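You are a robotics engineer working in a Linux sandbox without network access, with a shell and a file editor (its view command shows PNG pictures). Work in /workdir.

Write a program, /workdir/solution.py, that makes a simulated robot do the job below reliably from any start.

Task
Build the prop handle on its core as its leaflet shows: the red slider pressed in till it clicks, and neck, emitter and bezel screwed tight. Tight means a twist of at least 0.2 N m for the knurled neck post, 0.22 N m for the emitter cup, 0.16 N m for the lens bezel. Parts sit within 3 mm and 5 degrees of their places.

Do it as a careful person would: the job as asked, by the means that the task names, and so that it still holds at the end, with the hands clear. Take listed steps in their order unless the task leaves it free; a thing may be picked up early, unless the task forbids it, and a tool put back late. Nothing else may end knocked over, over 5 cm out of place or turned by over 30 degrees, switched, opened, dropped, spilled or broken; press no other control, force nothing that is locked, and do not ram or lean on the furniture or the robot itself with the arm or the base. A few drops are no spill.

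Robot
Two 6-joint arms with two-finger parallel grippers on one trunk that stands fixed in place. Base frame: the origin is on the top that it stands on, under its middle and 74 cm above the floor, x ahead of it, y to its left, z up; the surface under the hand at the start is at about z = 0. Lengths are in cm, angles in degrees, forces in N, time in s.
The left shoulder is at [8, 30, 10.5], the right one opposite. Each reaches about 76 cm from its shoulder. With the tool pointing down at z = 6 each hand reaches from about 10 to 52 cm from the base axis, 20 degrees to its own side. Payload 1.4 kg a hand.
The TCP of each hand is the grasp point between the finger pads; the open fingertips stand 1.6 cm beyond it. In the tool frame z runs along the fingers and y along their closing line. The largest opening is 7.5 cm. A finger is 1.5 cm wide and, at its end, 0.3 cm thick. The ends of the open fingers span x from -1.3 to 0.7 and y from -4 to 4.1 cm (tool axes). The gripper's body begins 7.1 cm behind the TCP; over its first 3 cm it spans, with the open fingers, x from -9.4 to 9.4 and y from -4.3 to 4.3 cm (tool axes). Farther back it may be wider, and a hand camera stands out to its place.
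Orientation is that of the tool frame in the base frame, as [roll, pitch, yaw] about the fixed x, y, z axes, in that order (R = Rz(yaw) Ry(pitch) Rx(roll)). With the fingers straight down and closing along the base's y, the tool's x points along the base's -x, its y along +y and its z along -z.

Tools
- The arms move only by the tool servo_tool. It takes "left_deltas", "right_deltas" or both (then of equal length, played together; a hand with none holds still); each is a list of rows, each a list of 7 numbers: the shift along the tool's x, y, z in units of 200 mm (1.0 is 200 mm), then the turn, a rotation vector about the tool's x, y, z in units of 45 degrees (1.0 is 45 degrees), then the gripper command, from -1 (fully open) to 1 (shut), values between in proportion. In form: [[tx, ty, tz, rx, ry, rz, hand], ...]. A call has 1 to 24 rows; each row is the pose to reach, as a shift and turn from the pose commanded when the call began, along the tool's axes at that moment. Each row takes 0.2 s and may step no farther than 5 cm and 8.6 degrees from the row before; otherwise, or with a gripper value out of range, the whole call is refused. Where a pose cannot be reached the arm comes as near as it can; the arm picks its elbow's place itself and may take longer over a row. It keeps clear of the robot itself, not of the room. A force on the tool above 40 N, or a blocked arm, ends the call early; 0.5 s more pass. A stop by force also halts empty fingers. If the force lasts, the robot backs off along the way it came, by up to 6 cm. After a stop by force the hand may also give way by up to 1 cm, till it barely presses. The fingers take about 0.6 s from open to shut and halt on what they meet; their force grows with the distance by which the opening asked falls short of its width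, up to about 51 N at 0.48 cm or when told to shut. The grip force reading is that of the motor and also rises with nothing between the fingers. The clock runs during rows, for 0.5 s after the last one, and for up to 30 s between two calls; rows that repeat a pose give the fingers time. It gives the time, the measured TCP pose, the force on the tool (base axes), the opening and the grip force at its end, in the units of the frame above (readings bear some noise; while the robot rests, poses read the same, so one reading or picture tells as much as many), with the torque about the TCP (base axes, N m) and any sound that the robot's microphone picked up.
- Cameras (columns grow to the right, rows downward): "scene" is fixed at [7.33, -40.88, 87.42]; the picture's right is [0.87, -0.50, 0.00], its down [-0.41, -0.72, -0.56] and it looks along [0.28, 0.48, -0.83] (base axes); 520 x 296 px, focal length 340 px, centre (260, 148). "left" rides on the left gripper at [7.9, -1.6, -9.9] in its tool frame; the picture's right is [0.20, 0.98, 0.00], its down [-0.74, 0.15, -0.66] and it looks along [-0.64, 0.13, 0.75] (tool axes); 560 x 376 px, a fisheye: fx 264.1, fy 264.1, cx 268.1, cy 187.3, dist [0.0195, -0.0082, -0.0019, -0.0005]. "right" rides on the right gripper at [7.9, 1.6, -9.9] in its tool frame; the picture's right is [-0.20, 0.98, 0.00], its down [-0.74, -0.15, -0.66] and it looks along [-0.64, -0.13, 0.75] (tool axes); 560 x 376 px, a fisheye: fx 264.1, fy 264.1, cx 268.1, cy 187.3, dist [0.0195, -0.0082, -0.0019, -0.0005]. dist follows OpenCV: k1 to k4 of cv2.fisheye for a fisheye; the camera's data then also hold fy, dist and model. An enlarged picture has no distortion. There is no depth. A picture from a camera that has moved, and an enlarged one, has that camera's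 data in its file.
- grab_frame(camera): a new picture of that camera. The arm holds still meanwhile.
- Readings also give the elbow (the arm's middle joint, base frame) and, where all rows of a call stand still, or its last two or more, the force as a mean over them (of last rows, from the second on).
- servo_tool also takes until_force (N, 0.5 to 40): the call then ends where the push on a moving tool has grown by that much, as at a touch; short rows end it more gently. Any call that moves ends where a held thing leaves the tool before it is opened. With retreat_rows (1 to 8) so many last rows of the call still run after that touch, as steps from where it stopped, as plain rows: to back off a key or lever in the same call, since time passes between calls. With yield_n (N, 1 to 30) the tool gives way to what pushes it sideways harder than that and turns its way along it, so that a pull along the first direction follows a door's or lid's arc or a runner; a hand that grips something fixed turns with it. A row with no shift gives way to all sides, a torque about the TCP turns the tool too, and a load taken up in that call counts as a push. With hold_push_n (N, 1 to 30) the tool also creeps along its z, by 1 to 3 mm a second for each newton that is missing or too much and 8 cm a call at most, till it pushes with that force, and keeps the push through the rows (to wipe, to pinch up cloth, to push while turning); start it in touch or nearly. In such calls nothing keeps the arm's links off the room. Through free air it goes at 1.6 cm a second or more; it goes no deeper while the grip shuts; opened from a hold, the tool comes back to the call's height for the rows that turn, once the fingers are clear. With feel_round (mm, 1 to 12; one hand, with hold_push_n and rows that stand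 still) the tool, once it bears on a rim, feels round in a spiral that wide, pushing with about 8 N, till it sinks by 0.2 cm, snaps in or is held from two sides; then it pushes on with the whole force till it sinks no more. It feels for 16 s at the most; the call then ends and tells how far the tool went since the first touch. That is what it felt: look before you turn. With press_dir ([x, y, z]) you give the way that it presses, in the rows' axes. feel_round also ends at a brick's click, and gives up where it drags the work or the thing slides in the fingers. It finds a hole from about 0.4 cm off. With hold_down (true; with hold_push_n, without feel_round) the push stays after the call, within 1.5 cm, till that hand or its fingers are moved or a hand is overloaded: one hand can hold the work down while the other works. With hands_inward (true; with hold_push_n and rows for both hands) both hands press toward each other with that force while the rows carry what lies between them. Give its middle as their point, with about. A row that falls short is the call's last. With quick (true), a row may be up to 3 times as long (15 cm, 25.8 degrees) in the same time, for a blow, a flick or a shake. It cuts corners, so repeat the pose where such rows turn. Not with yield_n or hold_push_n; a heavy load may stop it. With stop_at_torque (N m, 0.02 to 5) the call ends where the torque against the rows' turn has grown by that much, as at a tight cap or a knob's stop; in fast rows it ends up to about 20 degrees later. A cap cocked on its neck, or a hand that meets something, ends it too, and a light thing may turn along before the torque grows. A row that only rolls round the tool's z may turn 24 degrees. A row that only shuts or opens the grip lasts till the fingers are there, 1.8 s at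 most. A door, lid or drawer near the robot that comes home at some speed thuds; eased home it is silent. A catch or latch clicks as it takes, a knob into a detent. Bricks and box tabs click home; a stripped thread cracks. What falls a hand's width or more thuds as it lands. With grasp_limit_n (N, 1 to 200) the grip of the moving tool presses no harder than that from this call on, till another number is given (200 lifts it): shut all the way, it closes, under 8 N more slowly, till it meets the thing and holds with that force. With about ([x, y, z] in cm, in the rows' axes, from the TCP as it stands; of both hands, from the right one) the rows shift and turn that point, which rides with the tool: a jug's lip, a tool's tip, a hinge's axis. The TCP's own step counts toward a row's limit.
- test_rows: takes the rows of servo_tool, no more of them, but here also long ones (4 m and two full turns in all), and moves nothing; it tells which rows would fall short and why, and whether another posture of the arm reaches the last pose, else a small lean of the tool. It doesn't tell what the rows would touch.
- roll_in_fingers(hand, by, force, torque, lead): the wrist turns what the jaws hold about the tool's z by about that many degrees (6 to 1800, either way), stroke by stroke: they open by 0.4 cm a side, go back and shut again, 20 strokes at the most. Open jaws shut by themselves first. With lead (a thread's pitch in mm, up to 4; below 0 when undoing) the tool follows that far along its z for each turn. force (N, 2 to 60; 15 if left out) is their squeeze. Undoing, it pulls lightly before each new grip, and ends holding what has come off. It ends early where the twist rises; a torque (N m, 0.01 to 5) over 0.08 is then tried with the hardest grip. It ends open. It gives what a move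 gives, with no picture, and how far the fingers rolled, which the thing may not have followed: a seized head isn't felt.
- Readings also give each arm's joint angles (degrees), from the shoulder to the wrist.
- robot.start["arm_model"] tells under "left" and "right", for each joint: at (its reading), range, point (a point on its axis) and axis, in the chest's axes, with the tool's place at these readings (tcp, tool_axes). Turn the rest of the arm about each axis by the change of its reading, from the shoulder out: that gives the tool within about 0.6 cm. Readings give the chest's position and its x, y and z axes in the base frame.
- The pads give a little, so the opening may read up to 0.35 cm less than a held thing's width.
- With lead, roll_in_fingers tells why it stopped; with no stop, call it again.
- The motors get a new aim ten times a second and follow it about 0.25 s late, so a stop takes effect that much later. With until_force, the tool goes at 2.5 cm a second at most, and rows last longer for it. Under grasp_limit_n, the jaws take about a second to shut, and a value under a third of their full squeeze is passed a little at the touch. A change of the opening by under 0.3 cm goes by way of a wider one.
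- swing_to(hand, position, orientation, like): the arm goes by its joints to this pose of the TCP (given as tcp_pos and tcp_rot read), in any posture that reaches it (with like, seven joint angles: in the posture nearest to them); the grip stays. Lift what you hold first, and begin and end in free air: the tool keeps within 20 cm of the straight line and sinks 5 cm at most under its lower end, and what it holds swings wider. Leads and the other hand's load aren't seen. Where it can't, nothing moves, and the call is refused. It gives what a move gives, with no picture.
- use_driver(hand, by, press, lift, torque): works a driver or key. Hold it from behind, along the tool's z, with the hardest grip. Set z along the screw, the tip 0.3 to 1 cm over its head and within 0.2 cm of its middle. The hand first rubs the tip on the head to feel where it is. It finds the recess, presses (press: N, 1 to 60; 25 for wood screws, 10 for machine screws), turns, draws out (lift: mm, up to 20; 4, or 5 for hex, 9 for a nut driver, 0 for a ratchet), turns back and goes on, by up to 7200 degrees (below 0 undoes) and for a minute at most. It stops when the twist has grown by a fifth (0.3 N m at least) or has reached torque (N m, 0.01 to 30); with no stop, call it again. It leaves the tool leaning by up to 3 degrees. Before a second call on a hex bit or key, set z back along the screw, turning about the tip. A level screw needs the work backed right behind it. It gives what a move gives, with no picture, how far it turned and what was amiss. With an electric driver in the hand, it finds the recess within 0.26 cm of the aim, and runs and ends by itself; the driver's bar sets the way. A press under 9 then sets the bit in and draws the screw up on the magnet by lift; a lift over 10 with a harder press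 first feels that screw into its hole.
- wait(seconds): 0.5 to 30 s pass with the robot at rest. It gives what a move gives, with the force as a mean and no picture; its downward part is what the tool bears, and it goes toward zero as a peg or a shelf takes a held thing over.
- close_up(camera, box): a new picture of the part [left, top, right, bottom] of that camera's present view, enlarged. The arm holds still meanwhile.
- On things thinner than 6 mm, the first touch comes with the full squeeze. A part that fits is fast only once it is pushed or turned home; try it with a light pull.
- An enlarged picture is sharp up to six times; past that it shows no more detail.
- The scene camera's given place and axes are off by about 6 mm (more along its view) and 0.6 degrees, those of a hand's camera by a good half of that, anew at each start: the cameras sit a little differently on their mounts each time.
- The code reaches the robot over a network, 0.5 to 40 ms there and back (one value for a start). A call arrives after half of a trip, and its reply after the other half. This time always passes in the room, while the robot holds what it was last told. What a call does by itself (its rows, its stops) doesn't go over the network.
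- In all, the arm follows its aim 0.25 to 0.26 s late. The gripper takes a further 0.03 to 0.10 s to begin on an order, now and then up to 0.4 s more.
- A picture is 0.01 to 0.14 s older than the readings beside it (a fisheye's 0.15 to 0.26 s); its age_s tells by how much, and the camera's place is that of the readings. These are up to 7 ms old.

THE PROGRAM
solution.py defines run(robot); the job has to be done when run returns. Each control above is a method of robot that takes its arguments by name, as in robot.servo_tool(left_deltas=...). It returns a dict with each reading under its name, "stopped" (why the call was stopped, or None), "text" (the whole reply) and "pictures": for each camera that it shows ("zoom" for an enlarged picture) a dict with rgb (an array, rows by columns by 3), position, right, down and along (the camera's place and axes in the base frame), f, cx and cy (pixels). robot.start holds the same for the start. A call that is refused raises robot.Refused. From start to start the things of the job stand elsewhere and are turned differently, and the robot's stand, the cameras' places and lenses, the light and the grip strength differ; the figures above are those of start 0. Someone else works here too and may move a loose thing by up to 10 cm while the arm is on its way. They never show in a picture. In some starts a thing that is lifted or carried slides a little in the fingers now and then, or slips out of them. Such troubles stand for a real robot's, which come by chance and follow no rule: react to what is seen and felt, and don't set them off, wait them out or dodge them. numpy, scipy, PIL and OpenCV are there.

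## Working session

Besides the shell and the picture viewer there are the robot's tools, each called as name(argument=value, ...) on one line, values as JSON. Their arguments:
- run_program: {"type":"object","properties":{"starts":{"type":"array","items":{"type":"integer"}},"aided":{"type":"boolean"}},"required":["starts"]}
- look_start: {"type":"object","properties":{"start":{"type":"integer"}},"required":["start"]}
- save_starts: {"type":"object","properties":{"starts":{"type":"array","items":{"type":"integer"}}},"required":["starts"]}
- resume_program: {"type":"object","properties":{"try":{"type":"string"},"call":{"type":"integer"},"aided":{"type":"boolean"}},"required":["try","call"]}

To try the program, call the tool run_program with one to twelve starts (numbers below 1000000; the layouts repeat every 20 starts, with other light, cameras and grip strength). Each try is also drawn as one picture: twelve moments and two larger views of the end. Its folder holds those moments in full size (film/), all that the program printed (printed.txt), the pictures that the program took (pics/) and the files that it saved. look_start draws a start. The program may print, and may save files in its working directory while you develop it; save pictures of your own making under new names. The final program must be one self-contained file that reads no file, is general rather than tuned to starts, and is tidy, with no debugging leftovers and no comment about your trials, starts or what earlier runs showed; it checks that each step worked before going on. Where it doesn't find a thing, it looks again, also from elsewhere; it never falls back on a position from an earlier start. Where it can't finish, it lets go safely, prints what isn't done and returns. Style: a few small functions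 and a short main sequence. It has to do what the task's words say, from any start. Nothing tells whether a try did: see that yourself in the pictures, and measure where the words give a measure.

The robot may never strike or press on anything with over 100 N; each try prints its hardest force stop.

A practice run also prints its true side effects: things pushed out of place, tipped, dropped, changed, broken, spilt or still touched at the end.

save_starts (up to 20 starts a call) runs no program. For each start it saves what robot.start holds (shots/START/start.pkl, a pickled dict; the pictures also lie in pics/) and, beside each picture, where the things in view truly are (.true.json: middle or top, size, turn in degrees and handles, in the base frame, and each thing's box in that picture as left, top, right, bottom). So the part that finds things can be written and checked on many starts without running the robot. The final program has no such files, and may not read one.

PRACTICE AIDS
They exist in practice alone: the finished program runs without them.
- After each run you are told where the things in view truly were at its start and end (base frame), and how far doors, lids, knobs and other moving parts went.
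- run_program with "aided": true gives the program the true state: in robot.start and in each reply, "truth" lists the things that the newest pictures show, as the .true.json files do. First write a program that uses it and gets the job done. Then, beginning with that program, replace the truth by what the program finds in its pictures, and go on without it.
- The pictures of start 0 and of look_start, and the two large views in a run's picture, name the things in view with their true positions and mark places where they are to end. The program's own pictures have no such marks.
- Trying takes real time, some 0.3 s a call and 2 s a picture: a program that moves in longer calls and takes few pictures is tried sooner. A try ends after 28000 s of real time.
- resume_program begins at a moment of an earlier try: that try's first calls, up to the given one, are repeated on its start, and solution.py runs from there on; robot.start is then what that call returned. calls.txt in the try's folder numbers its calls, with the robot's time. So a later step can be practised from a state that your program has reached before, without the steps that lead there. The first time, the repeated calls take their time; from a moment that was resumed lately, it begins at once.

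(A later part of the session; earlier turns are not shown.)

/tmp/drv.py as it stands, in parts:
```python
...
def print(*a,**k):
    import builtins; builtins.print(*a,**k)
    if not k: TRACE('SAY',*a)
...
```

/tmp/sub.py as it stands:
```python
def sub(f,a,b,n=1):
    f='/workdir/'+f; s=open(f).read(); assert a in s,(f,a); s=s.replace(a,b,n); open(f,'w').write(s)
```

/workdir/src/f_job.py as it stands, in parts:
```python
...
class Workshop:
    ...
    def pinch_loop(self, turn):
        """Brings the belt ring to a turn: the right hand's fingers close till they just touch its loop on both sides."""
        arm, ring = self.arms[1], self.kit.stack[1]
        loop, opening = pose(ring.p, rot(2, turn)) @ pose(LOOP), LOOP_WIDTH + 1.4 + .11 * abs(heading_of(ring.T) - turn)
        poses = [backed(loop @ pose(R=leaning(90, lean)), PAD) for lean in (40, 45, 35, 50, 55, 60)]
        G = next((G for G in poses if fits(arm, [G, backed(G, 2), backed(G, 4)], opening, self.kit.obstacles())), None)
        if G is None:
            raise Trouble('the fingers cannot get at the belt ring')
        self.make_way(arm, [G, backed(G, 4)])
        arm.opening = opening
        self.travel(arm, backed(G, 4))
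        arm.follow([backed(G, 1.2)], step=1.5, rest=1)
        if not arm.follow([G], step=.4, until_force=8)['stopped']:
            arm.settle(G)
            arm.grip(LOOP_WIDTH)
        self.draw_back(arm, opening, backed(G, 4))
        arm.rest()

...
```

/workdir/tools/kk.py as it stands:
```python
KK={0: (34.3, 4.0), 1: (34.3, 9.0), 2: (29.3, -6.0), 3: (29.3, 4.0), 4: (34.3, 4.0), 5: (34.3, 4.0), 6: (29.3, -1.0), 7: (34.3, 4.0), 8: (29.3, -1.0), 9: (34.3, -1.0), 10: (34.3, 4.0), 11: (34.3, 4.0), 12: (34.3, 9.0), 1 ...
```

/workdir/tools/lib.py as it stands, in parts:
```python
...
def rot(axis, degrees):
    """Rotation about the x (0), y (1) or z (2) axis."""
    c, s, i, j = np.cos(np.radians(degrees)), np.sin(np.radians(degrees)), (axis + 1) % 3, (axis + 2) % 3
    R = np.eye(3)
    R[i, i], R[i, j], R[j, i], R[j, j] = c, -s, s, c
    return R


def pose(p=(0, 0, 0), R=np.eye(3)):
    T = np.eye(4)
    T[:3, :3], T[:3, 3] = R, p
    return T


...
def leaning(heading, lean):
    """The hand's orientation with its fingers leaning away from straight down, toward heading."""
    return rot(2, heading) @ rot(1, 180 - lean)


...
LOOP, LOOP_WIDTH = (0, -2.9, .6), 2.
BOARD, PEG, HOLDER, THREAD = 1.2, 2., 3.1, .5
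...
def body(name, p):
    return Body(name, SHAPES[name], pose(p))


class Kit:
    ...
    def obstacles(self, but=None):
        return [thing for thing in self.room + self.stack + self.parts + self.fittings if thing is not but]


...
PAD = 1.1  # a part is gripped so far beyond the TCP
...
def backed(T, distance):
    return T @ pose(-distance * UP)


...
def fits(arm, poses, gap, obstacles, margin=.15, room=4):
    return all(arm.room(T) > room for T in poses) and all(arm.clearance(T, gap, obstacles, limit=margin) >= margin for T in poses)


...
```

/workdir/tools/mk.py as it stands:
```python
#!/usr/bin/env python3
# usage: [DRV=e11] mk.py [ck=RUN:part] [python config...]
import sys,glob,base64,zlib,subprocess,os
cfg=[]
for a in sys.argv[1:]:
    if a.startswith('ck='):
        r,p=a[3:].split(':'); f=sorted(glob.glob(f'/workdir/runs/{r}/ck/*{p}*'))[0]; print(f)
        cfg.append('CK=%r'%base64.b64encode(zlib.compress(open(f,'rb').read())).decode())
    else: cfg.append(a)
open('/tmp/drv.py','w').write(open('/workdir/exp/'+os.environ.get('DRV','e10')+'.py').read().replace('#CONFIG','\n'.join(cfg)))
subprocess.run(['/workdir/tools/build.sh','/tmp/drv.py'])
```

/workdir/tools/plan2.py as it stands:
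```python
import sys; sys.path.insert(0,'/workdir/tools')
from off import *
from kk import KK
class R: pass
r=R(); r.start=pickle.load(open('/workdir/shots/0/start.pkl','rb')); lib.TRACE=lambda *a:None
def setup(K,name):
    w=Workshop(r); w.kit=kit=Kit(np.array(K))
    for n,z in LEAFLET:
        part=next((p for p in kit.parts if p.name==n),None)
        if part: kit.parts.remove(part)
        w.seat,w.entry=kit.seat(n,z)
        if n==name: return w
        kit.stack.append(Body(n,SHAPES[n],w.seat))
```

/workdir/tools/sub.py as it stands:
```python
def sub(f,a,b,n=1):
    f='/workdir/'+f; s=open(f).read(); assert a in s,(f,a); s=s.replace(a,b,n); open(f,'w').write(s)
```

```bash
cd /workdir && cat src/d_kit.py
```

```text
# ---------------------------------------------------------------- the kit

def ring(radius, height, chamfer=.08, hole=.46):
    return Lathe((hole, 0), (radius - chamfer, 0), (radius, chamfer), (radius, height - chamfer),
                 (radius - chamfer, height), (hole, height), (hole, 0))


def fin(radius):
    return Lathe((.46, 0), (.85, 0), (.85, .2), (radius - .06, .2), (radius, .26), (radius, .74), (radius - .06, .8),
                 (.85, .8), (.85, 1), (.46, 1), (.46, 0))


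def post(top):
    """The profile of a post with a threaded end."""
    return (.395, top - 1.42), (.365, top - 1.4), (.365, top - .2), (.3, top), (0, top)


def bar(x, y, foot, top, chamfer):
    """A block of these half sizes with bevelled edges, and a chamfer at its foot."""
    levels = (foot, chamfer), (foot + chamfer, 0), (top - .02, 0), (top, .02)
    return Hull([(sx * (x - inset - bevel), sy * (y - inset - .02 + bevel), z)
                 for z, inset in levels for bevel, sx, sy in product((0, .02), (-1, 1), (-1, 1))])


def wire(corners, height, radius):
    """Straight pieces of round wire that lie level, from corner to corner."""
    pieces = []
    for a, b in zip(np.array(corners), np.array(corners[1:])):
        side = np.r_[unit(b - a)[::-1] * [-1, 1], 0]
        section = [radius * (side * np.cos(t) + UP * np.sin(t)) for t in np.linspace(0, 2 * np.pi, 12, endpoint=False)]
        pieces.append(Hull([np.r_[end, height] + s for end in (a, b) for s in section]))
    return pieces


SHAPES = {
    'belt ring': [ring(1.75, .5), *wire([(-.71, -1.4), (-.83, -3), (-.47, -3.34), (.47, -3.34), (.83, -3), (.71, -1.4)], .25, .17)],
    'collar': [ring(1.98, 1, .09)],
    'leather ring': [ring(1.735, 1.6, .12)],
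    'brass spacer': [ring(1.8, .5)],
    'housing': [ring(1.75, 4.2), block((-3.12, -1.42), (-1.04, 1.04), (1.45, 4.18)),
                block((-2.83, -2.08), (-.75, .75), (4.17, 4.19), hollow=True)],
    'slider': [bar(.34, .7, .05, 2, .1), bar(.31, .69, 2, 3.6, .02)],
    'copper ring': [ring(1.75, .7, .15)],
    'neck': [Lathe((0, 0), (1.28, 0), (1.34, .06), (1.34, 1.74), (1.28, 1.8), (.395, 1.8), *post(5.8))],
    'small fin': [fin(1.5)],
    'medium fin': [fin(1.9)],
    'large fin': [fin(2.3)],
    'cup': [Lathe((0, 0), (1.22, 0), (1.28, .06), (1.28, .6), (2.06, 1.28), (2.06, 2.42), (2.01, 2.57), (1.66, 2.57),
                  (1.66, 3.16), (1.42, 3.16), (1.42, 1.8), (0, 1.8))],
    'lamp': [Lathe((0, 0), (1.28, 0), (1.345, .07), (1.345, 2.2), (1.245, 2.3), (.99, 2.3), (.93, 2.24), (.93, 1.7), (0, 1.7))],
    'lens': [Lathe((0, 0), (.79, 0), (.88, .09), (.88, .52), (.79, .61), (1.305, .61), (1.325, .63), (1.325, 1.38), (1.02, 1.38),
                   (1.02, 1.69), (.76, 1.92), (.4, 2.02), (0, 2.08))],
    'bezel': [Lathe((1.75, 1), (1.75, 0), (2.07, 0), (2.14, .08), (2.14, 2.62), (2.07, 2.7), (1.1, 2.7), (1.1, 2.3), (1.75, 2.3),
                    (1.75, 1))],
    'core': [Lathe((0, 3.6), (.395, 3.6), *post(19.05))],
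    'holder': [Lathe((0, 1.2), (4, 1.2), (4, 2.9), (3.8, 3.1), (0, 3.1))],
    'peg': [Lathe((0, 1.2), (.88, 1.2), (.88, 2), (.37, 2), (.37, 3.3), (0, 3.3))],
    'slider rest': [block((-1.16, 1.16), (-1.55, 1.55), (1.2, 2.35))],
    'lens rest': [block((-1.6, 1.6), (-1.6, 1.6), (1.2, 2))],
    'board': [block((-13.3, 38), (-43, 43), (0, 1.2))],
    'leaflet': [Hull([(x, y, z) for x, z in ((19.1, 1.2), (37, 30.5), (38, 1.2)) for y in (-21.5, 21.5)])],
    'table and walls': [block((-99, 99), (-99, 99), (-9, 0)), block((39, 60), (-99, 99), (0, 99)),
                        block((-99, 99), (-80, -57), (0, 99))],
    'trunk': [Lathe((0, 0), (6.3, 0), (6.3, 8), (4, 11), (4, 70), (0, 70))],
    'shoulder': [Lathe((0, 0), (4.3, 0), (4.3, 5), (6.3, 8), (6.3, 20), (0, 20)),
                 Hull([(x, side * y, z) for x in (-4.5, 4.3) for side in (-1, 1) for y, z in ((10.8, 0), (10.8, 2), (3.5, 7.5))])],
}
# The leaflet: the parts in their order, and the height of each one's foot on the core.
LEAFLET = [('belt ring', 3.6), ('collar', 4.1), ('leather ring', 5.1), ('brass spacer', 6.7), ('leather ring', 7.2),
           ('brass spacer', 8.8), ('leather ring', 9.3), ('brass spacer', 10.9), ('leather ring', 11.4), ('housing', 13),
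           ('slider', 15.2), ('copper ring', 17.2), ('neck', 17.9), ('small fin', 19.7), ('medium fin', 20.7),
           ('large fin', 21.7), ('cup', 22.7), ('lamp', 24.5), ('lens', 26.2), ('bezel', 25.2)]
# Where the parts wait, on the kit's board. Lamp, lens and bezel lie anywhere.
PEGS = [('belt ring', 0, 11), ('collar', 7.8, 26), ('leather ring', -7.8, 18.5), ('leather ring', 7.8, 11),
        ('leather ring', 0, 18.5), ('leather ring', 7.8, 18.5), ('brass spacer', 0, 33.5), ('brass spacer', -7.8, 26),
        ('brass spacer', -7.8, 11), ('housing', 0, 26), ('copper ring', -7.8, -26.6), ('small fin', -7.8, -11),
        ('medium fin', 7.8, -26.6), ('large fin', 0, -11), ('neck', 0, -18.8), ('cup', 7.8, -18.8)]
# How high above its foot a part is gripped, and its width there.
GRIPS = {'belt ring': (.25, 3.35), 'collar': (.5, 3.8), 'leather ring': (.9, 3.3), 'brass spacer': (.25, 3.4),
         'housing': (3.8, 3.35), 'slider': (3.1, 1.4), 'copper ring': (.45, 3.3), 'neck': (1.85, 2.65),
         'small fin': (.55, 3), 'medium fin': (.55, 3.8), 'large fin': (.55, 4.6), 'cup': (2, 4.2), 'lamp': (2, 2.7),
         'lens': (1.35, 2.67), 'bezel': (1.9, 4.25)}
# How high it is gripped by a hand that passes it on to the other one.
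LOW_GRIPS = {'housing': 1.8, 'slider': .9, 'neck': .7, 'cup': 1.6, 'lamp': .7, 'lens': .9, 'bezel': .7}
# Gripped across, along their x, two parts have another middle and width.
ACROSS = {'housing': (-.73, 4.78), 'slider': (0, .58)}
# Which of their own directions point up when they lie on their sides.
SIDES = {'housing': [(.237, .971, 0), (.237, -.971, 0)], 'slider': [(1, 0, 0), (-1, 0, 0), (0, 1, 0), (0, -1, 0)]}
# Seen square to this axis of theirs, within so many degrees, some parts look the same in different poses.
DOUBTFUL = {'lamp': (2, 23), 'bezel': (2, 15), 'slider': (0, 15)}
CLOCKED = ('belt ring', 'housing', 'slider')
TWO_SIDED = ('belt ring', 'collar', 'leather ring', 'brass spacer', 'copper ring', 'small fin', 'medium fin', 'large fin')
# A screwed part's pitch (cm), the least twist that makes it tight (N m), and the step (degrees) by which it is tightened.
SCREWED = {'neck': (.125, .2, 4), 'cup': (.125, .22, 4), 'bezel': (.15, .16, 3)}
TO_SPARE = 1.6  # the twist is read through the joints' friction, so it has to be so many times the least
# Tightening drags the rings on the core clockwise, so these go on turned back by as many degrees.
DRAG = {'belt ring': 2, 'housing': 8.5}
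# Where the pads are when the fingertips pinch the belt ring's loop, and how wide that is.
LOOP, LOOP_WIDTH = (0, -2.9, .6), 2.
BOARD, PEG, HOLDER, THREAD = 1.2, 2., 3.1, .5
# The board's colour (see chroma), and how the parts' colours differ from it; the others are grey.
BOARD_COLOUR, GREY = (.11, .03, -.14), (-.2, 0, .2)
COLOURS = {'leather ring': (.15, -.07, -.08), 'brass spacer': (.21, .17, -.38), 'neck': (.29, .17, -.46), 'slider': (.62, -.29, -.33),
           'copper ring': (.33, 0, -.33), 'lamp': (-.55, -.05, .6), 'lens': (-.42, .35, .07), 'bezel': (.37, -.04, -.33)}


def body(name, p):
    return Body(name, SHAPES[name], pose(p))


class Kit:
    """What is known of the things: the parts that wait, the stack on the core, and what stands fixed."""

    def __init__(self, middle):
        def at(name, x=0., y=0., z=0.):
            return body(name, np.r_[middle, 0] + (x, y, z))
        self.parts = [at(name, x, y, PEG) for name, x, y in PEGS] + [at('slider', 7.8, -11, BOARD)]
        self.holder, self.board, self.stack = at('holder', -.8, .07), at('board'), [at('core', -.8, .07)]
        self.fittings = [self.holder, at('slider rest', 7.8, -11), at('lens rest', 0, -26.6)] + [at('peg', x, y) for _, x, y in PEGS]
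        self.bases = {side: body('shoulder', np.array(SHOULDER) * [1, side, 0]) for side in (1, -1)}
        self.room = [self.board, at('leaflet'), at('table and walls'), body('trunk', (0, 0, 0)), *self.bases.values()]

    def ground(self, points, overhang=0.):
        """The height of the board or the table under some points."""
        corners = self.board.p + self.board.shapes[0].corners
        return BOARD * ((points > corners.min(0) - overhang) & (points < corners.max(0) + overhang))[..., :2].all(-1)

    def on_core(self, part):
        return np.linalg.norm((part.p - self.stack[0].p)[:2]) < 1

    def floor(self, point, overhang):
        """The same under one point, unless that is over the core's holder."""
        return HOLDER if np.linalg.norm((point - self.holder.p)[:2]) < 4 + overhang else self.ground(point, overhang)

    def levelled(self, part, eye):
        """A part that is seen to rest about squarely on table, board or peg is taken to rest exactly so."""
        up = max(np.array([UP, *SIDES.get(part.name, ())]) @ part.T[:3, :3].T, key=lambda up: up[2])
        level = twist(np.r_[0, 0, 0, np.cross(up, UP)], part.middle) @ part.T
        foot = apply(level, corners_of(part.name))[:, 2].min()
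        pegs = [PEG for fitting in self.fittings[2:] if np.linalg.norm((fitting.p - part.p)[:2]) < 1.5]
        floor = min((0, BOARD, *pegs), key=lambda z: abs(z - foot))
        if angle(up, UP) > (6 if part.tilt < 45 else 12) or abs(floor - foot) > .9:
            return part
        return part.at(pose((eye - part.middle) * (floor - foot) / (eye - part.middle)[2]) @ level)

    def missing(self):
        """The names of the parts that neither wait at a known place nor sit on the core."""
        names = [name for name, _ in LEAFLET]
        for part in self.parts + self.stack[1:]:
            names.remove(part.name)
        return set(names)

    def seat(self, name, height):
        """The next part's pose on the stack, and how far above that it enters."""
        if name == 'slider':
            housing = self.stack[-1]
            return housing.T @ pose((-2.45, 0, height - housing.p[2])), housing.p[2] + housing.height - height
        top = max(part.p[2] + part.height for part in self.stack)
        return self.stack[0].T @ pose(height * UP, rot(2, DRAG.get(name, 0))), top - height

    def free_places(self):
        """Level places on board and table with room for a part and the fingers."""
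        places = np.array(list(product(range(14, 54, 3), range(-45, 48, 3), [0])), float)
        places[:, 2] = self.ground(places, 3)
        things = self.obstacles(self.board)
        return [place for place in places[places[:, 2] == self.ground(places, -3)]
                if all(thing.clearance(np.array([[*place + 3.6 * UP, 3.5], [*place + 2 * UP, 1.9]]), 0) >= 0 for thing in things)]

    def landmarks(self):
        return self.parts + self.stack + [self.holder]

    def obstacles(self, but=None):
        return [thing for thing in self.room + self.stack + self.parts + self.fittings if thing is not but]


def chroma(logs):
    """The logarithms of a colour's channels, less their mean."""
    return logs - logs.mean(-1, keepdims=True)


def background(logs, seen):
    """The smooth colours of a surface that is seen at some cells of a grid, without what lies on it."""
    median = np.median(logs[seen], axis=0)
    weight = np.float32(seen & (np.linalg.norm(chroma(logs - median), axis=-1) < .2) & (np.abs(logs - median).mean(-1) < .6))
    return (cv2.blur(logs * weight[..., None], (45, 45)) + .01 * median) / (cv2.blur(weight, (45, 45))[..., None] + .01)


def strangers(view, kit, blockers, names, cell=.3):
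    """Where a view shows something in the colour of one of these parts, before board or table: the largest first."""
    grid = np.stack(np.meshgrid(np.arange(-3, 66, cell), np.arange(-57, 60, cell), [0], indexing='ij'), -1)[:, :, 0]
    grid[..., 2] = kit.ground(grid) + .1
    free, on_board = np.linalg.norm(grid - view.eye, axis=-1) < 50, grid[..., 2] > BOARD
    free[free] = unhidden(view, grid[free], [*blockers, *kit.obstacles()])
    free = cv2.erode(free.astype(np.uint8), np.ones((3, 3))) > 0
    if (free & on_board).sum() < 100:
        return []
    logs = 2 * np.log(sample(cv2.GaussianBlur(view.tones, (0, 0), .7), view.project(grid).clip(0, view.size - 1)))
    board = background(logs, free & on_board)
    usual = np.where(on_board[..., None], board, background(logs, free & ~on_board) if (free & ~on_board).any() else board)
    change, found = np.linalg.norm(chroma(logs - usual), axis=-1), []
    odd = free & (change + .3 * np.abs((logs - usual).mean(-1)) > .27)
    for name in names:
        misfit = np.linalg.norm(chroma(logs - board) - COLOURS.get(name, GREY), axis=-1)
        mask = cv2.morphologyEx((odd & (misfit < np.minimum(change, .4))).astype(np.uint8), cv2.MORPH_CLOSE, np.ones((3, 3)))
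        count, labels = cv2.connectedComponents(cv2.morphologyEx(mask, cv2.MORPH_OPEN, np.ones((3, 3))))
        blobs = [grid[labels == label] for label in range(1, count)]
        found += [(len(blob), name, blob.mean(0)) for blob in blobs if 1.5 < len(blob) * cell ** 2 < 70]
    return [blob[1:] for blob in sorted(found, key=lambda blob: -blob[0])]


@lru_cache(None)
def corners_of(name, first=0):
    """Points whose hull covers a part's shapes, from the first on."""
    turns = [rot(2, degrees) for degrees in range(0, 360, 15)]
    return np.concatenate([shape.corners if isinstance(shape, Hull) else [R @ (r, 0, z) for R in turns for r, z in shape.profile]
                           for shape in SHAPES[name][first:]])


def resting(name, R, place):
    """A part that is turned by R and stands with its middle over a place."""
    corners = corners_of(name) @ R.T
    return Body(name, SHAPES[name], pose(place - [*(corners.min(0) + corners.max(0))[:2] / 2, corners[:, 2].min()], R))


def attitudes(name):
    """Ways in which a part may lie, some 15 degrees apart; the slider lies on one of its faces."""
    if name == 'slider':
        return [rot(2, yaw) @ R for yaw in range(0, 360, 6) for R in (np.eye(3), rot(0, 90), rot(1, 90))]
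    return [rot(2, yaw) @ rot(1, tilt) @ rot(2, spin) for tilt in range(0, 91 if name in TWO_SIDED else 181, 15)
            for yaw in np.linspace(0, 360, max(1, round(24 * np.sin(np.radians(tilt)))), endpoint=False)
            for spin in range(0, 360, 15 if name in CLOCKED else 360)]


def candidates(view, name, spot, kit, scale):
    """The poses of a part, resting about in line with a spot, whose outlines match a view best."""
    matcher, slope, found = Matcher(view, scale / 9, 20), (view.eye - spot) / (view.eye - spot)[2], []
    for R in attitudes(name):
        rise = np.ptp(corners_of(name) @ R[2]) / 2
        ground = kit.floor(spot + slope * (rise + BOARD / 2 - spot[2]), .5)
        middle = spot + slope * (rise + ground - spot[2])
        part = resting(name, R, middle - rise * UP)
        _, pixels, normals, _ = outline(view, [part], spacing=scale / 6)
        distinct = np.unique(pixels * 4 // scale @ (1, 999), return_index=True)[1]
        match = (matcher.match(pixels[distinct], normals[distinct]) - .15) * (len(distinct) + 8)
        shift = np.array(np.unravel_index(match.argmax(), match.shape)[::-1]) - 20
        ray = view.ray(view.project(middle) + shift * matcher.shrink)
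        found.append((match.max(), part.at(pose(view.eye + ray * (middle - view.eye)[2] / ray[2] - middle) @ part.T)))
    return [part for _, part in sorted(found, key=lambda candidate: -candidate[0])[:24]]


def refit(view, part, shift, turn, blockers):
    """A part as it fits a view near its given pose, and the fit."""
    fit = Fit([view], [part], part.middle, spread(shift, turn), blockers, guesses=2)
    return part.at(fit.motion @ part.T), fit


def evidence(trial):
    """How much speaks for a part and its fit: the edges that are found count for it, the others against it."""
    return trial[1].count * (trial[1].score - (.38 if trial[0].tilt < 30 else .44))


def coloured(view, part, blockers):
    """Whether what a view shows within a part's outline has its colour rather than the board's."""
    pixels = outline(view, [part], blockers)[1]
    if not len(pixels):
        return False
    seen = chroma(2 * np.log(sample(view.tones, (.85 * pixels + .15 * pixels.mean(0))[None])[0])) - BOARD_COLOUR
    return np.mean(np.linalg.norm(seen - COLOURS.get(part.name, GREY), axis=1) < np.linalg.norm(seen, axis=1)) > .3


def improved(view, parts, blockers, rounds, turns=(0, 0, 180)):
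    """The best fit that is found from some poses of a part, by nudging the best ones and turning them over."""
    trials, random = [refit(view, part, .3, 5, blockers) for part in parts], np.random.default_rng(0)
    for count in range(rounds, 0, -1):
        for (part, _), turn in product(sorted(trials, key=evidence)[-count:], turns):
            nudge = twist(random.normal(size=6) * [.1, .1, .1, .07, .07, .07] * (turn == 0), part.middle)
            trials.append(refit(view, part.at(nudge @ part.T @ twist([0, 0, 0, np.radians(turn), 0, 0], part.height / 2 * UP)), .3, 5, blockers))
    return max(trials, key=evidence)


def share_in_sight(view, part, blockers):
    return len(outline(view, [part], blockers)[0]) / (len(outline(view, [part])[0]) + 1)


def doubtful(view, part):
    axis, within = DOUBTFUL.get(part.name, (0, 0))
    return abs(angle(part.T[:3, axis], view.eye - part.middle) - 90) < within


def recognise(view, name, spot, kit, blockers, guess=None):
    """A part as it lies, if a view shows it in line with a spot. A guess at it is kept unless another way fits better."""
    scale, blockers = view.f / np.linalg.norm(view.eye - spot), [*blockers, *kit.obstacles(guess)]
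    if guess and share_in_sight(view, guess, blockers) < .4:
        return guess
    small = view.shrunk(max(1, scale / 22))
    best = improved(small, candidates(view, name, spot, kit, scale), blockers, 4, (0, 0, 180 * (name not in TWO_SIDED)))
    if guess:
        trial = improved(small, [guess], blockers, 2, (0, 0))
        best = trial if doubtful(view, best[0]) or evidence(trial) > .7 * evidence(best) else best
    elif doubtful(view, best[0]) or share_in_sight(view, best[0], blockers) < .55:
        return None
    if evidence(best) > 16 and (best[1].score > .65 or best[1].score > .5 and coloured(view, best[0], blockers)):
        return kit.levelled(refit(view, best[0], .1, 2, blockers)[0], view.eye)
    return None
```

```bash
cd /workdir && cat src/c_arm.py; sed -n 1,75p src/e_plan.py
```

```text
# ---------------------------------------------------------------- the arms

LIMITS = np.array([[-148, -88, 2, -88, 2, -118], [173, 118, 175, 88, 178, 118]], float)
SHOULDER, UPPER_ARM, FOREARM, WRIST, HAND = (6, 30, 10.5), 26.4, (24.5, 0, 6), 7.39, (4.4, 0, 16.64)
MASSES, STIFFNESS = np.array([1.5, 1., .45, .4, .7]), np.radians([80, 80, 80, 20, 10, 10])  # kg; N m a degree
OPEN = 7.5


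def leaning(heading, lean):
    """The hand's orientation with its fingers leaning away from straight down, toward heading."""
    return rot(2, heading) @ rot(1, 180 - lean)


def forward(q, side):
    """The TCP's pose, and a point and the axis of each joint."""
    turret = rot(2, -side * q[0])
    base = np.array(SHOULDER) * [1, side, 1]
    shoulder = base + turret @ [2, 0, 0]
    elbow = shoulder + turret @ rot(1, q[1]) @ [0, 0, UPPER_ARM]
    knuckle = elbow + turret @ rot(1, q[1] + q[2] - 90) @ FOREARM
    pitched = turret @ rot(1, q[1] + q[2] + q[3] - 90)
    wrist = knuckle + pitched @ [WRIST, 0, 0]
    R = pitched @ rot(2, side * (q[4] - 90)) @ rot(0, -side * q[5]) @ rot(1, 90)
    axes = [-side * UP, turret[:, 1], turret[:, 1], turret[:, 1], side * pitched[:, 2], -side * R[:, 2]]
    return pose(wrist + R @ HAND, R), np.array([base, shoulder, elbow, knuckle, wrist, wrist]), np.array(axes)


def inverse(T, side):
    """The joint angles for one pose of the TCP or many; where the arm is too short, it is stretched toward it."""
    (wx, wy, wz), R = (T[..., :3, 3] - T[..., :3, :3] @ HAND - np.array(SHOULDER) * [1, side, 1]).T, T.T
    azimuth = np.arctan2(wy, wx)
    across = np.cos(azimuth) * R[:3, 1] - np.sin(azimuth) * R[:3, 0]
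    pitch = (np.arctan2(-R[2, 2], np.cos(azimuth) * R[2, 0] + np.sin(azimuth) * R[2, 1]) + np.pi / 2) % (2 * np.pi) - np.pi / 2
    x, z, forearm = np.hypot(wx, wy) - 2 - WRIST * np.cos(pitch), wz + WRIST * np.sin(pitch), np.linalg.norm(FOREARM)
    bend = np.arccos(np.clip((x * x + z * z - UPPER_ARM ** 2 - forearm ** 2) / (2 * UPPER_ARM * forearm), -1, 1))
    q2 = np.arctan2(x, z) - np.arctan2(forearm * np.sin(bend), UPPER_ARM + forearm * np.cos(bend))
    q3 = bend + np.arctan2(FOREARM[2], FOREARM[0])
    return np.degrees([-side * azimuth, q2, q3, pitch - q2 - q3 + np.pi / 2, np.arccos(np.clip(-side * across[2], -1, 1)),
                       -side * np.arctan2(across[0], across[1])]).T


def leeway(q):
    """How many degrees the joint that is nearest to a limit has left; the elbow is to stay bent."""
    return np.minimum(np.minimum(q - LIMITS[0], LIMITS[1] - q).min(-1), q[..., 2] - 25)


def gravity(q, side):
    """The torque of the arm's weight on each joint."""
    T, points, axes = forward(q, side)
    masses = [*(points[1:4] + points[2:5]) / 2, points[4] + 2 * T[:3, 2], apply(T, [-3.5, 0, -9])]
    levers = (np.array(masses)[None] - points[:, None]) * (np.triu(np.ones((6, 5)), -1) * MASSES)[..., None]
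    return -.0981 * (np.cross(levers.sum(1), UP) * axes).sum(1)


class Calibration:
    """A Kalman filter on how an arm differs from its readings.

    Its state: each joint's offset, sag under load and play, the camera's seat, and the kit's place from the arm.
    """
    MEAN = np.r_[np.zeros(6), 0, .05, .1, .55, .65, .3, .1, .07, .07, .07, .04, .04, np.zeros(12)]
    SIGMA = np.r_[1.5, 2, 2, 2, 2, 2.5, .001, .03, .04, .15, .3, .1, np.full(6, .04),
                  .35, .35, .35, np.radians([.35, .35, .35]), 1.2, 1.2, .2, np.radians([.2, .5, .01])]
    REST = np.array([.06, .06, .06, .12, .12, .15])

    def __init__(self, side, lens):
        self.side, self.lens, self.x, self.C = side, lens, self.MEAN.copy(), np.diag(self.SIGMA ** 2)

    def error(self, q, play, x):
        return x[:6] + x[6:12] * gravity(q, self.side) - x[12:18] * play

    def stand(self, x):
        return twist(x[24:], np.array(SHOULDER) * [1, self.side, 1])

    def tool(self, q, play, x=None):
        x = self.x if x is None else x
        return self.stand(x) @ forward(q + self.error(q, play, x), self.side)[0]

    def seat(self, x=None):
        """The camera's displacement on the hand."""
        return twist((self.x if x is None else x)[18:24], self.lens)

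    def aim(self, T, play):
        """The joint angles to ask for, so that the TCP truly comes to T."""
        q = inverse(inv(self.stand(self.x)) @ T, self.side)
        return q - self.error(q - self.x[:6], play, self.x)

    def camera_errors(self, q, play):
        """How the camera's twist depends on the state, and the covariance of what the state leaves unexplained."""
        def camera(x):
            return self.tool(q, play, x) @ self.seat(x) @ pose(self.lens)
        here = camera(self.x)
        J = np.array([twist_between(here, camera(self.x + 1e-4 * e)) / 1e-4 for e in np.eye(len(self.x))]).T
        return J, J[:, :6] * self.REST ** 2 @ J[:, :6].T + spread(.04, .08)

    def learn(self, J, rest, fit):
        """Takes in a fit of bodies to a view: the camera is off by the opposite twist."""
        self.x, self.C = fit.update(self.x, self.C, -J, rest)


@lru_cache(None)
def finger(sign):
    """A finger's shapes, with the tip of its pad at y = 0: a thin wedge and the rib behind it."""
    wedge = [(.66, 0, 1.6), (-.65, 0, 1.6), (.66, .29, 1.6), (-.65, .29, 1.6),
             (.66, .23, -6), (-6.9, .23, -6), (.66, 1.6, -6), (-6.9, .6, -6)]
    rib = [(.66, .04, .6), (-1.3, .04, .6), (.66, .23, -6), (-6.5, .23, -6), (.66, 2.77, -6), (-6.5, 2.3, -6)]
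    return [Hull(np.array(corners) * [1, sign, 1]) for corners in (wedge, rib)]


@lru_cache(None)
def hand_spheres(side):
    """Spheres (x, y, z, radius) that cover the shut hand, and how far each moves with the opening."""
    rows = [(x, y, -8, 2.3, 0) for x in (-1.3, -4.4, -7.4) for y in (-2.6, 0, 2.6)] + [(-4.4, 0, z, 3.6, 0) for z in (-12, -16.6)]
    rows += [(7.9, -1.6 * side, -9.9, 1.9, 0)] + [(x, -.2 * x * side, -11.5 + .15 * x, 1.3, 0) for x in (1, 3, 5)]
    rows += [(x, sign * y, z, .9, sign / 2) for x, z in ((-6.3, -5.3), (-7.7, -5.9), (-9, -6.2)) for y in (1.1, 2) for sign in (-1, 1)]
    for z in (1.6, 1.1, .5, -.2, -1, -2, -3.3, -4.6, -6):
        back = (1.6 - z) / 7.6
        for x in np.linspace(.66, -.65 - 6.25 * back, 3 + int(4 * back)):
            for y in (.23 * back, max(.29 + 1.31 * back, .29 - .414 * z)):
                rows += [(x, sign * y, z, .3 * back, sign / 2) for sign in (-1, 1)]
    return np.array(rows)


class Arm:
    """One arm. Poses are true ones, in the frame of the kit as the cameras see it."""

    def __init__(self, robot, name):
        self.robot, self.name, self.side = robot, name, 1 if name == 'left' else -1
        self.opening, self.play, self.load, self.watching, self.clicked = OPEN, np.zeros(6), None, None, False
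        self.barred = []  # postures that have proved to be out of the arm's reach
        self.read(robot.start)
        self.commanded = self.reading
        self.fisheye = View(robot.start['pictures'][name])
        self.mount = inv(self.reading) @ self.fisheye.T
        self.model = Calibration(self.side, self.mount[:3, 3])

    def read(self, reply):
        R = Rotation.from_euler('xyz', reply[self.name + '_tcp_rot'], degrees=True).as_matrix()
        self.reading = pose(reply[self.name + '_tcp_pos'], R)
        self.q, self.gap = inverse(self.reading, self.side), reply[self.name + '_finger_gap']
        self.force, self.moment = np.array(reply[self.name + '_contact_force']), np.array(reply[self.name + '_moment'])

    @property
    def T(self):
        return self.model.tool(self.q, self.play)

    @property
    def held(self):
        return self.load.at(self.T @ self.load.T)

    @property
    def target(self):
        return self.model.tool(inverse(self.commanded, self.side), self.play)

    def room(self, T):
        """The joints' leeway at a pose."""
        q = self.model.aim(T, 0)
        return min([leeway(q)] + [np.abs(q - barred).max() - 8 for barred in self.barred])

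    def hand(self, T, gap):
        """Spheres that cover the hand at a pose."""
        rows = hand_spheres(self.side)
        return np.c_[apply(T, rows[:, :3] + np.outer(rows[:, 4], (0, gap, 0))), rows[:, 3]]

    def spheres(self, T, gap, load=None):
        """Spheres that cover upper arm (5), forearm (6), wrist (2) and hand at a pose, and the load: a body at its pose in the hand."""
        _, joints, axes = forward(self.model.aim(T, 0), self.side)
        shoulder, elbow, knuckle, wrist = apply(self.model.stand(self.model.x), joints[1:5])
        corner = knuckle + rotv(axes[1] * np.arctan2(FOREARM[2], FOREARM[0])) @ unit(elbow - knuckle) * FOREARM[0]
        rows = [np.c_[np.linspace(shoulder, elbow, 5), (7.5, 5, 5, 5, 5.5)],
                np.c_[np.linspace(corner, knuckle, 6), (5.5, 4.5, 4.5, 4.5, 4.5, 4.5)],
                np.c_[np.linspace(knuckle, wrist, 3)[1:] + np.outer((4.5, 6), axes[4] * self.side), (3.6, 4)],
                self.hand(T, gap)]
        rows += [[[*apply(T @ load.T, shape.middle), shape.extent]] for shape in (load.shapes[:2] if load else ())]
        return np.concatenate(rows)

    def clearance(self, T, gap, obstacles, load=None, limit=2.):
        """How far the arm keeps from the obstacles and from itself, if that is under limit."""
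        upper_arm, spheres = np.split(self.spheres(T, gap, load), [4])
        limit = Spheres(upper_arm - [0, 0, 0, 1.3]).clearance(spheres[7:], limit)
        for obstacle in obstacles:
            limit = obstacle.clearance(spheres, limit)
            if limit < -.5:
                break
        return limit

    def servo(self, commands, free=True, **options):
        """Plays poses as the motors read them. In free air, the next move makes up for what this one fell short."""
        for first in range(0, len(commands), 24):
            batch = commands[first:first + 24]
            steps = [twist_between(np.eye(4), inv(self.commanded) @ T) for T in batch]
            rows = [[*map(float, x[:3] / 20), *map(float, np.degrees(x[3:]) / 45), 1 - 2 * self.opening / OPEN] for x in steps]
            try:
                reply = self.robot.servo_tool(**{self.name + '_deltas': rows}, **options)
            except self.robot.Refused as refusal:
                raise Trouble(f'a move of the {self.name} arm was refused: {refusal}')
            reply['stopped'] = reply['stopped'] or ('out of reach' if 'out of reach' in reply['text'] else None)
            before = self.q
            self.read(reply)
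            self.barred += [self.q] * ("robot's body" in reply['text'])
            self.clicked |= any(sound in reply['text'].partition('heard:')[2] for sound in ('click', 'snap'))
            for change in np.diff([before, *([self.q] if reply['stopped'] else [inverse(T, self.side) for T in batch])], axis=0):
                self.play = np.clip(self.play + change / .7, -1, 1)
            self.commanded = self.reading if reply['stopped'] else batch[-1]
            if reply['stopped']:
                break
        if free and np.linalg.norm(self.force) < 5:
            self.commanded = twist(.6 * twist_between(self.commanded, self.reading), self.commanded[:3, 3]) @ self.commanded
        return reply

    def command(self, T):
        return forward(self.model.aim(T, self.play), self.side)[0]

    def follow(self, poses, step=4., turn=7., rest=0, **options):
        """Moves through poses along straight lines, in rows of at most step cm and turn degrees."""
        commands, here = [], self.target
        for T in poses:
            x = twist_between(here, T)
            n = int(np.ceil(max(np.linalg.norm(x[:3]) / step, np.degrees(np.linalg.norm(x[3:])) / turn, 1e-3)))
            commands += [self.command(twist(x * k / n, here[:3, 3]) @ here) for k in range(1, n + 1)]
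            here = T
        return self.servo(commands + commands[-1:] * rest, **options)

    def settle(self, T, tolerance=.06):
        """Goes to a pose nearby, till the readings agree with it."""
        for _ in range(4):
            self.follow([T], step=1.5, rest=1)
            if np.linalg.norm(self.T[:3, 3] - T[:3, 3]) < tolerance:
                break

    def press(self, T, force):
        """Presses straight down at a pose: the command lies as far off as the soft joints give way."""
        q = self.model.aim(T, self.play)
        _, points, axes = forward(q, self.side)
        torques = (np.cross(T[:3, 3] - points, -force * UP) * axes).sum(1) / 100
        self.servo([forward(q + torques * (1 / STIFFNESS + self.model.x[6:12]), self.side)[0]] * 3, free=False)

    def grip(self, opening, **options):
        self.opening = float(np.clip(opening, 0, OPEN))
        return self.servo([self.commanded], free=False, **options)

    def holds(self):
        return abs(self.gap - width_of(self.load.name, inv(self.load.T))) < .4

    def rest(self):
        """Stands still for so long that a picture shows the present pose."""
        self.servo([self.commanded] * 2, free=False)

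    def fingers(self, T=None, gap=None):
        T, gap = self.T if T is None else T, self.gap if gap is None else gap
        return [Body('finger', finger(sign), T @ pose((0, sign * gap / 2, 0))) for sign in (-1, 1)]

    def look(self, point=None, radius=0.):
        """A view from the hand's camera: the whole of it, or enlarged to radius cm round a point."""
        seated = self.T @ self.model.seat()
        if point is None:
            return View(self.robot.grab_frame(camera=self.name)['pictures'][self.name], seated @ self.mount)
        self.fisheye.T = seated @ self.mount
        half = np.clip(self.fisheye.f * np.arctan2(radius, np.linalg.norm(point - self.fisheye.eye)), 36, 180)
        middle = np.clip(self.fisheye.project(point), half, self.fisheye.size - half)
        box = [int(v) for v in (*(middle - half), *(middle + half))]
        return View(self.robot.close_up(camera=self.name, box=box)['pictures']['zoom'], seated @ self.mount)

    def register(self, view, bodies, blockers=(), enough=.4, doubt=.03):
        """Fits a view to bodies whose places are known within doubt, and learns from it. Gives the fit if it is good."""
        J, rest = self.model.camera_errors(self.q, self.play)
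        rest = rest + spread(doubt, doubt)
        fit = Fit([view], bodies, view.eye, J @ self.model.C @ J.T + rest, blockers)
        if fit.score < enough:
            return None
        self.model.learn(J, rest, fit)
        view.T = inv(fit.motion) @ view.T
        return fit

    def find_fingers(self):
        """Learns the camera's seat from where it sees the open fingers."""
        view = self.look(apply(self.T, [0, 0, 0]), 5.5)
        view.T = inv(self.T) @ view.T
        J, rest = np.eye(len(self.model.x))[18:24], spread(.02, .3)
        fit = Fit([view], self.fingers(np.eye(4)), view.eye, J @ self.model.C @ J.T)
        if fit.score > .3:
            self.model.learn(J, rest, fit)


# ---------------------------------------------------------------- planning moves

PAD = 1.1  # a part is gripped so far beyond the TCP
STEP = 7.2  # five such turns lead from one flat of a part to the next


def gripping(name, heading, lean, skew=0, low=False):
    """The hand's pose in the frame of a part that it grips: from end to end, if it is askew by 90 degrees."""
    middle, height = ACROSS[name][0] if name in ACROSS and heading % 180 == 90 else 0, LOW_GRIPS[name] if low else GRIPS[name][0]
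    if abs(skew) == 90:
        middle, height = 0, body(name, UP).height / 2
    return backed(pose((middle, 0, height), rot(2, heading) @ rot(0, skew) @ leaning(0, lean)), PAD)


def squared(load, grasp):
    """A part in the hand as the closing fingers leave it: midway between them, and square to their faces."""
    pad, axis = apply(load.T @ grasp, PAD * UP), load.T[:3, 2]
    turn = np.cross(axis, unit(axis * ([0, 1, 0] if is_endwise(grasp) else [1, 0, 1])))
    return load.at(twist(np.r_[0, -pad[1], 0, turn], pad) @ load.T)


def above(T, distance):
    """A pose of the hand from which it comes down on to T, square to its closing line."""
    return pose(distance * unit(UP - T[2, 1] * T[:3, 1])) @ T


def backed(T, distance):
    return T @ pose(-distance * UP)


def is_across(name, grasp):
    return name in ACROSS and abs(grasp[0, 1]) > .995


def is_endwise(grasp):
    return abs(grasp[2, 1]) > .9


def width_of(name, grasp):
    """How wide a part is between the fingers."""
    return body(name, UP).height if is_endwise(grasp) else (ACROSS if is_across(name, grasp) else GRIPS)[name][1]


def bearing(arm, p):
    """The heading from the arm's shoulder to a point."""
    return np.degrees(np.arctan2(p[1] - SHOULDER[1] * arm.side, p[0] - SHOULDER[0]))


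def fits(arm, poses, gap, obstacles, margin=.15, room=4):
    return all(arm.room(T) > room for T in poses) and all(arm.clearance(T, gap, obstacles, limit=margin) >= margin for T in poses)


def slack(whim):
    """How much wider than a part the fingers open for it: less at every third try, in case it lies close to something."""
    return 1. if whim % 3 == 2 else 1.6


def clear_of_lug(arm, name, grasp):
    """Whether the fingers keep off the lug or loop at a part's side, unless they grip across that."""
    if name not in ('belt ring', 'housing') or is_across(name, grasp) or is_endwise(grasp):
        return True
    lug, width = Body('lug', [Hull(corners_of(name, 1))], np.eye(4)), width_of(name, grasp)
    return all(lug.clearance(arm.hand(raised(grasp, .15), width + wider), 1.) >= margin for wider, margin in ((0, .05), (1.6, .35)))


def reaches(arm, kit, part, grasp, wider):
    """Whether the open fingers can come down round a part with this grasp, and close on it alone."""
    G, width, others = above(part.T @ grasp, .15), width_of(part.name, grasp), kit.obstacles(part)
    return (clear_of_lug(arm, part.name, grasp) and fits(arm, [G, above(G, 2), above(G, 4)], width + wider, others, .1, 2.5)
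            and fits(arm, [G], width, others, -.1, 2.5))


def grasps(arms, kit, part, leans, skews, best_slant, whim, low=False):
    """Arms and grasps with which a part can be taken as it lies: the handiest first, give or take whim."""
    options, random = [], np.random.default_rng(whim)
```

```bash
cd /workdir && export OMP_NUM_THREADS=1 OPENBLAS_NUM_THREADS=1 && python3 - <<'E'
import sys; sys.path.insert(0,'tools')
from sub import sub
sub('src/f_job.py',"poses = [backed(loop @ pose(R=leaning(90, lean)), PAD) for lean in (40, 45, 35, 50, 55, 60)]",
"poses = [backed(loop @ pose(R=leaning(heading, lean)), PAD) for heading in (90, 85, 95, 80, 100) for lean in (40, 45, 50)]")
E
DRV=e13 tools/mk.py UPTO=9 && python3 - <<'E'
import sys; sys.path.insert(0,'/workdir/tools')
from plan2 import *
for K in sorted(set(KK.values())):
    w=setup(K,'housing'); w.kit.parts.append(body('housing',np.r_[K,0]+(0,26,PEG)))
    arm,ring=w.arms[1],w.kit.stack[1]
    out=[]
    for turn in (-6,-2,0,2,4,6,8,11,16):
      for op in (3.9,5):
        loop=pose(ring.p,rot(2,turn))@pose(LOOP)
        r=next(((h,l) for h in (90,85,95,80,100) for l in (40,45,50) for G in [backed(loop@pose(R=leaning(h,l)),PAD)] if fits(arm,[G,backed(G,2),backed(G,4)],op,w.kit.obstacles())),None)
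        out.append(r)
    print(K,out)
E
```

```text
(29.3, -6.0) [(90, 40), (90, 40), (90, 40), (90, 40), (90, 40), (90, 40), (90, 40), (90, 40), (90, 40), (90, 40), (85, 40), (85, 40), (85, 40), (85, 40), (95, 40), (95, 40), (90, 40), (90, 40)]
(29.3, -1.0) [(90, 40), (90, 40), (90, 40), (90, 40), (90, 40), (90, 40), (90, 40), (90, 40), (90, 40), (90, 40), (85, 40), (85, 40), (85, 40), (85, 40), (95, 40), (95, 40), (90, 40), (90, 40)]
(29.3, 4.0) [(90, 40), (90, 40), (90, 40), (90, 40), (90, 40), (90, 40), (90, 40), (90, 40), (90, 40), (90, 40), (85, 40), (85, 40), (85, 40), (85, 40), (95, 40), (95, 40), (90, 40), (90, 40)]
(34.3, -1.0) [(90, 40), (90, 40), (90, 40), (90, 40), (90, 40), (90, 40), (90, 40), (90, 40), (90, 40), (90, 40), (85, 40), (85, 40), (85, 40), (85, 40), (95, 40), (95, 40), (90, 40), (90, 40)]
(34.3, 4.0) [(90, 40), (90, 40), (90, 40), (90, 40), (90, 40), (90, 40), (90, 40), (90, 40), (90, 40), (90, 40), (85, 40), (85, 40), (85, 40), (85, 40), (95, 40), (95, 40), (90, 40), (90, 40)]
(34.3, 9.0) [(90, 40), (90, 40), (90, 40), (90, 40), (90, 40), (90, 40), (90, 40), (90, 40), (90, 40), (90, 40), (85, 40), (85, 40), (85, 40), (85, 40), (95, 40), (95, 40), (90, 40), (90, 40)]
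(34.3, 14.0) [(90, 40), (90, 40), (90, 40), (90, 40), (90, 40), (90, 40), (90, 40), (90, 40), (90, 40), (90, 40), (85, 40), (85, 40), (85, 40), (85, 40), (95, 40), (95, 40), (90, 40), (90, 40)]
```

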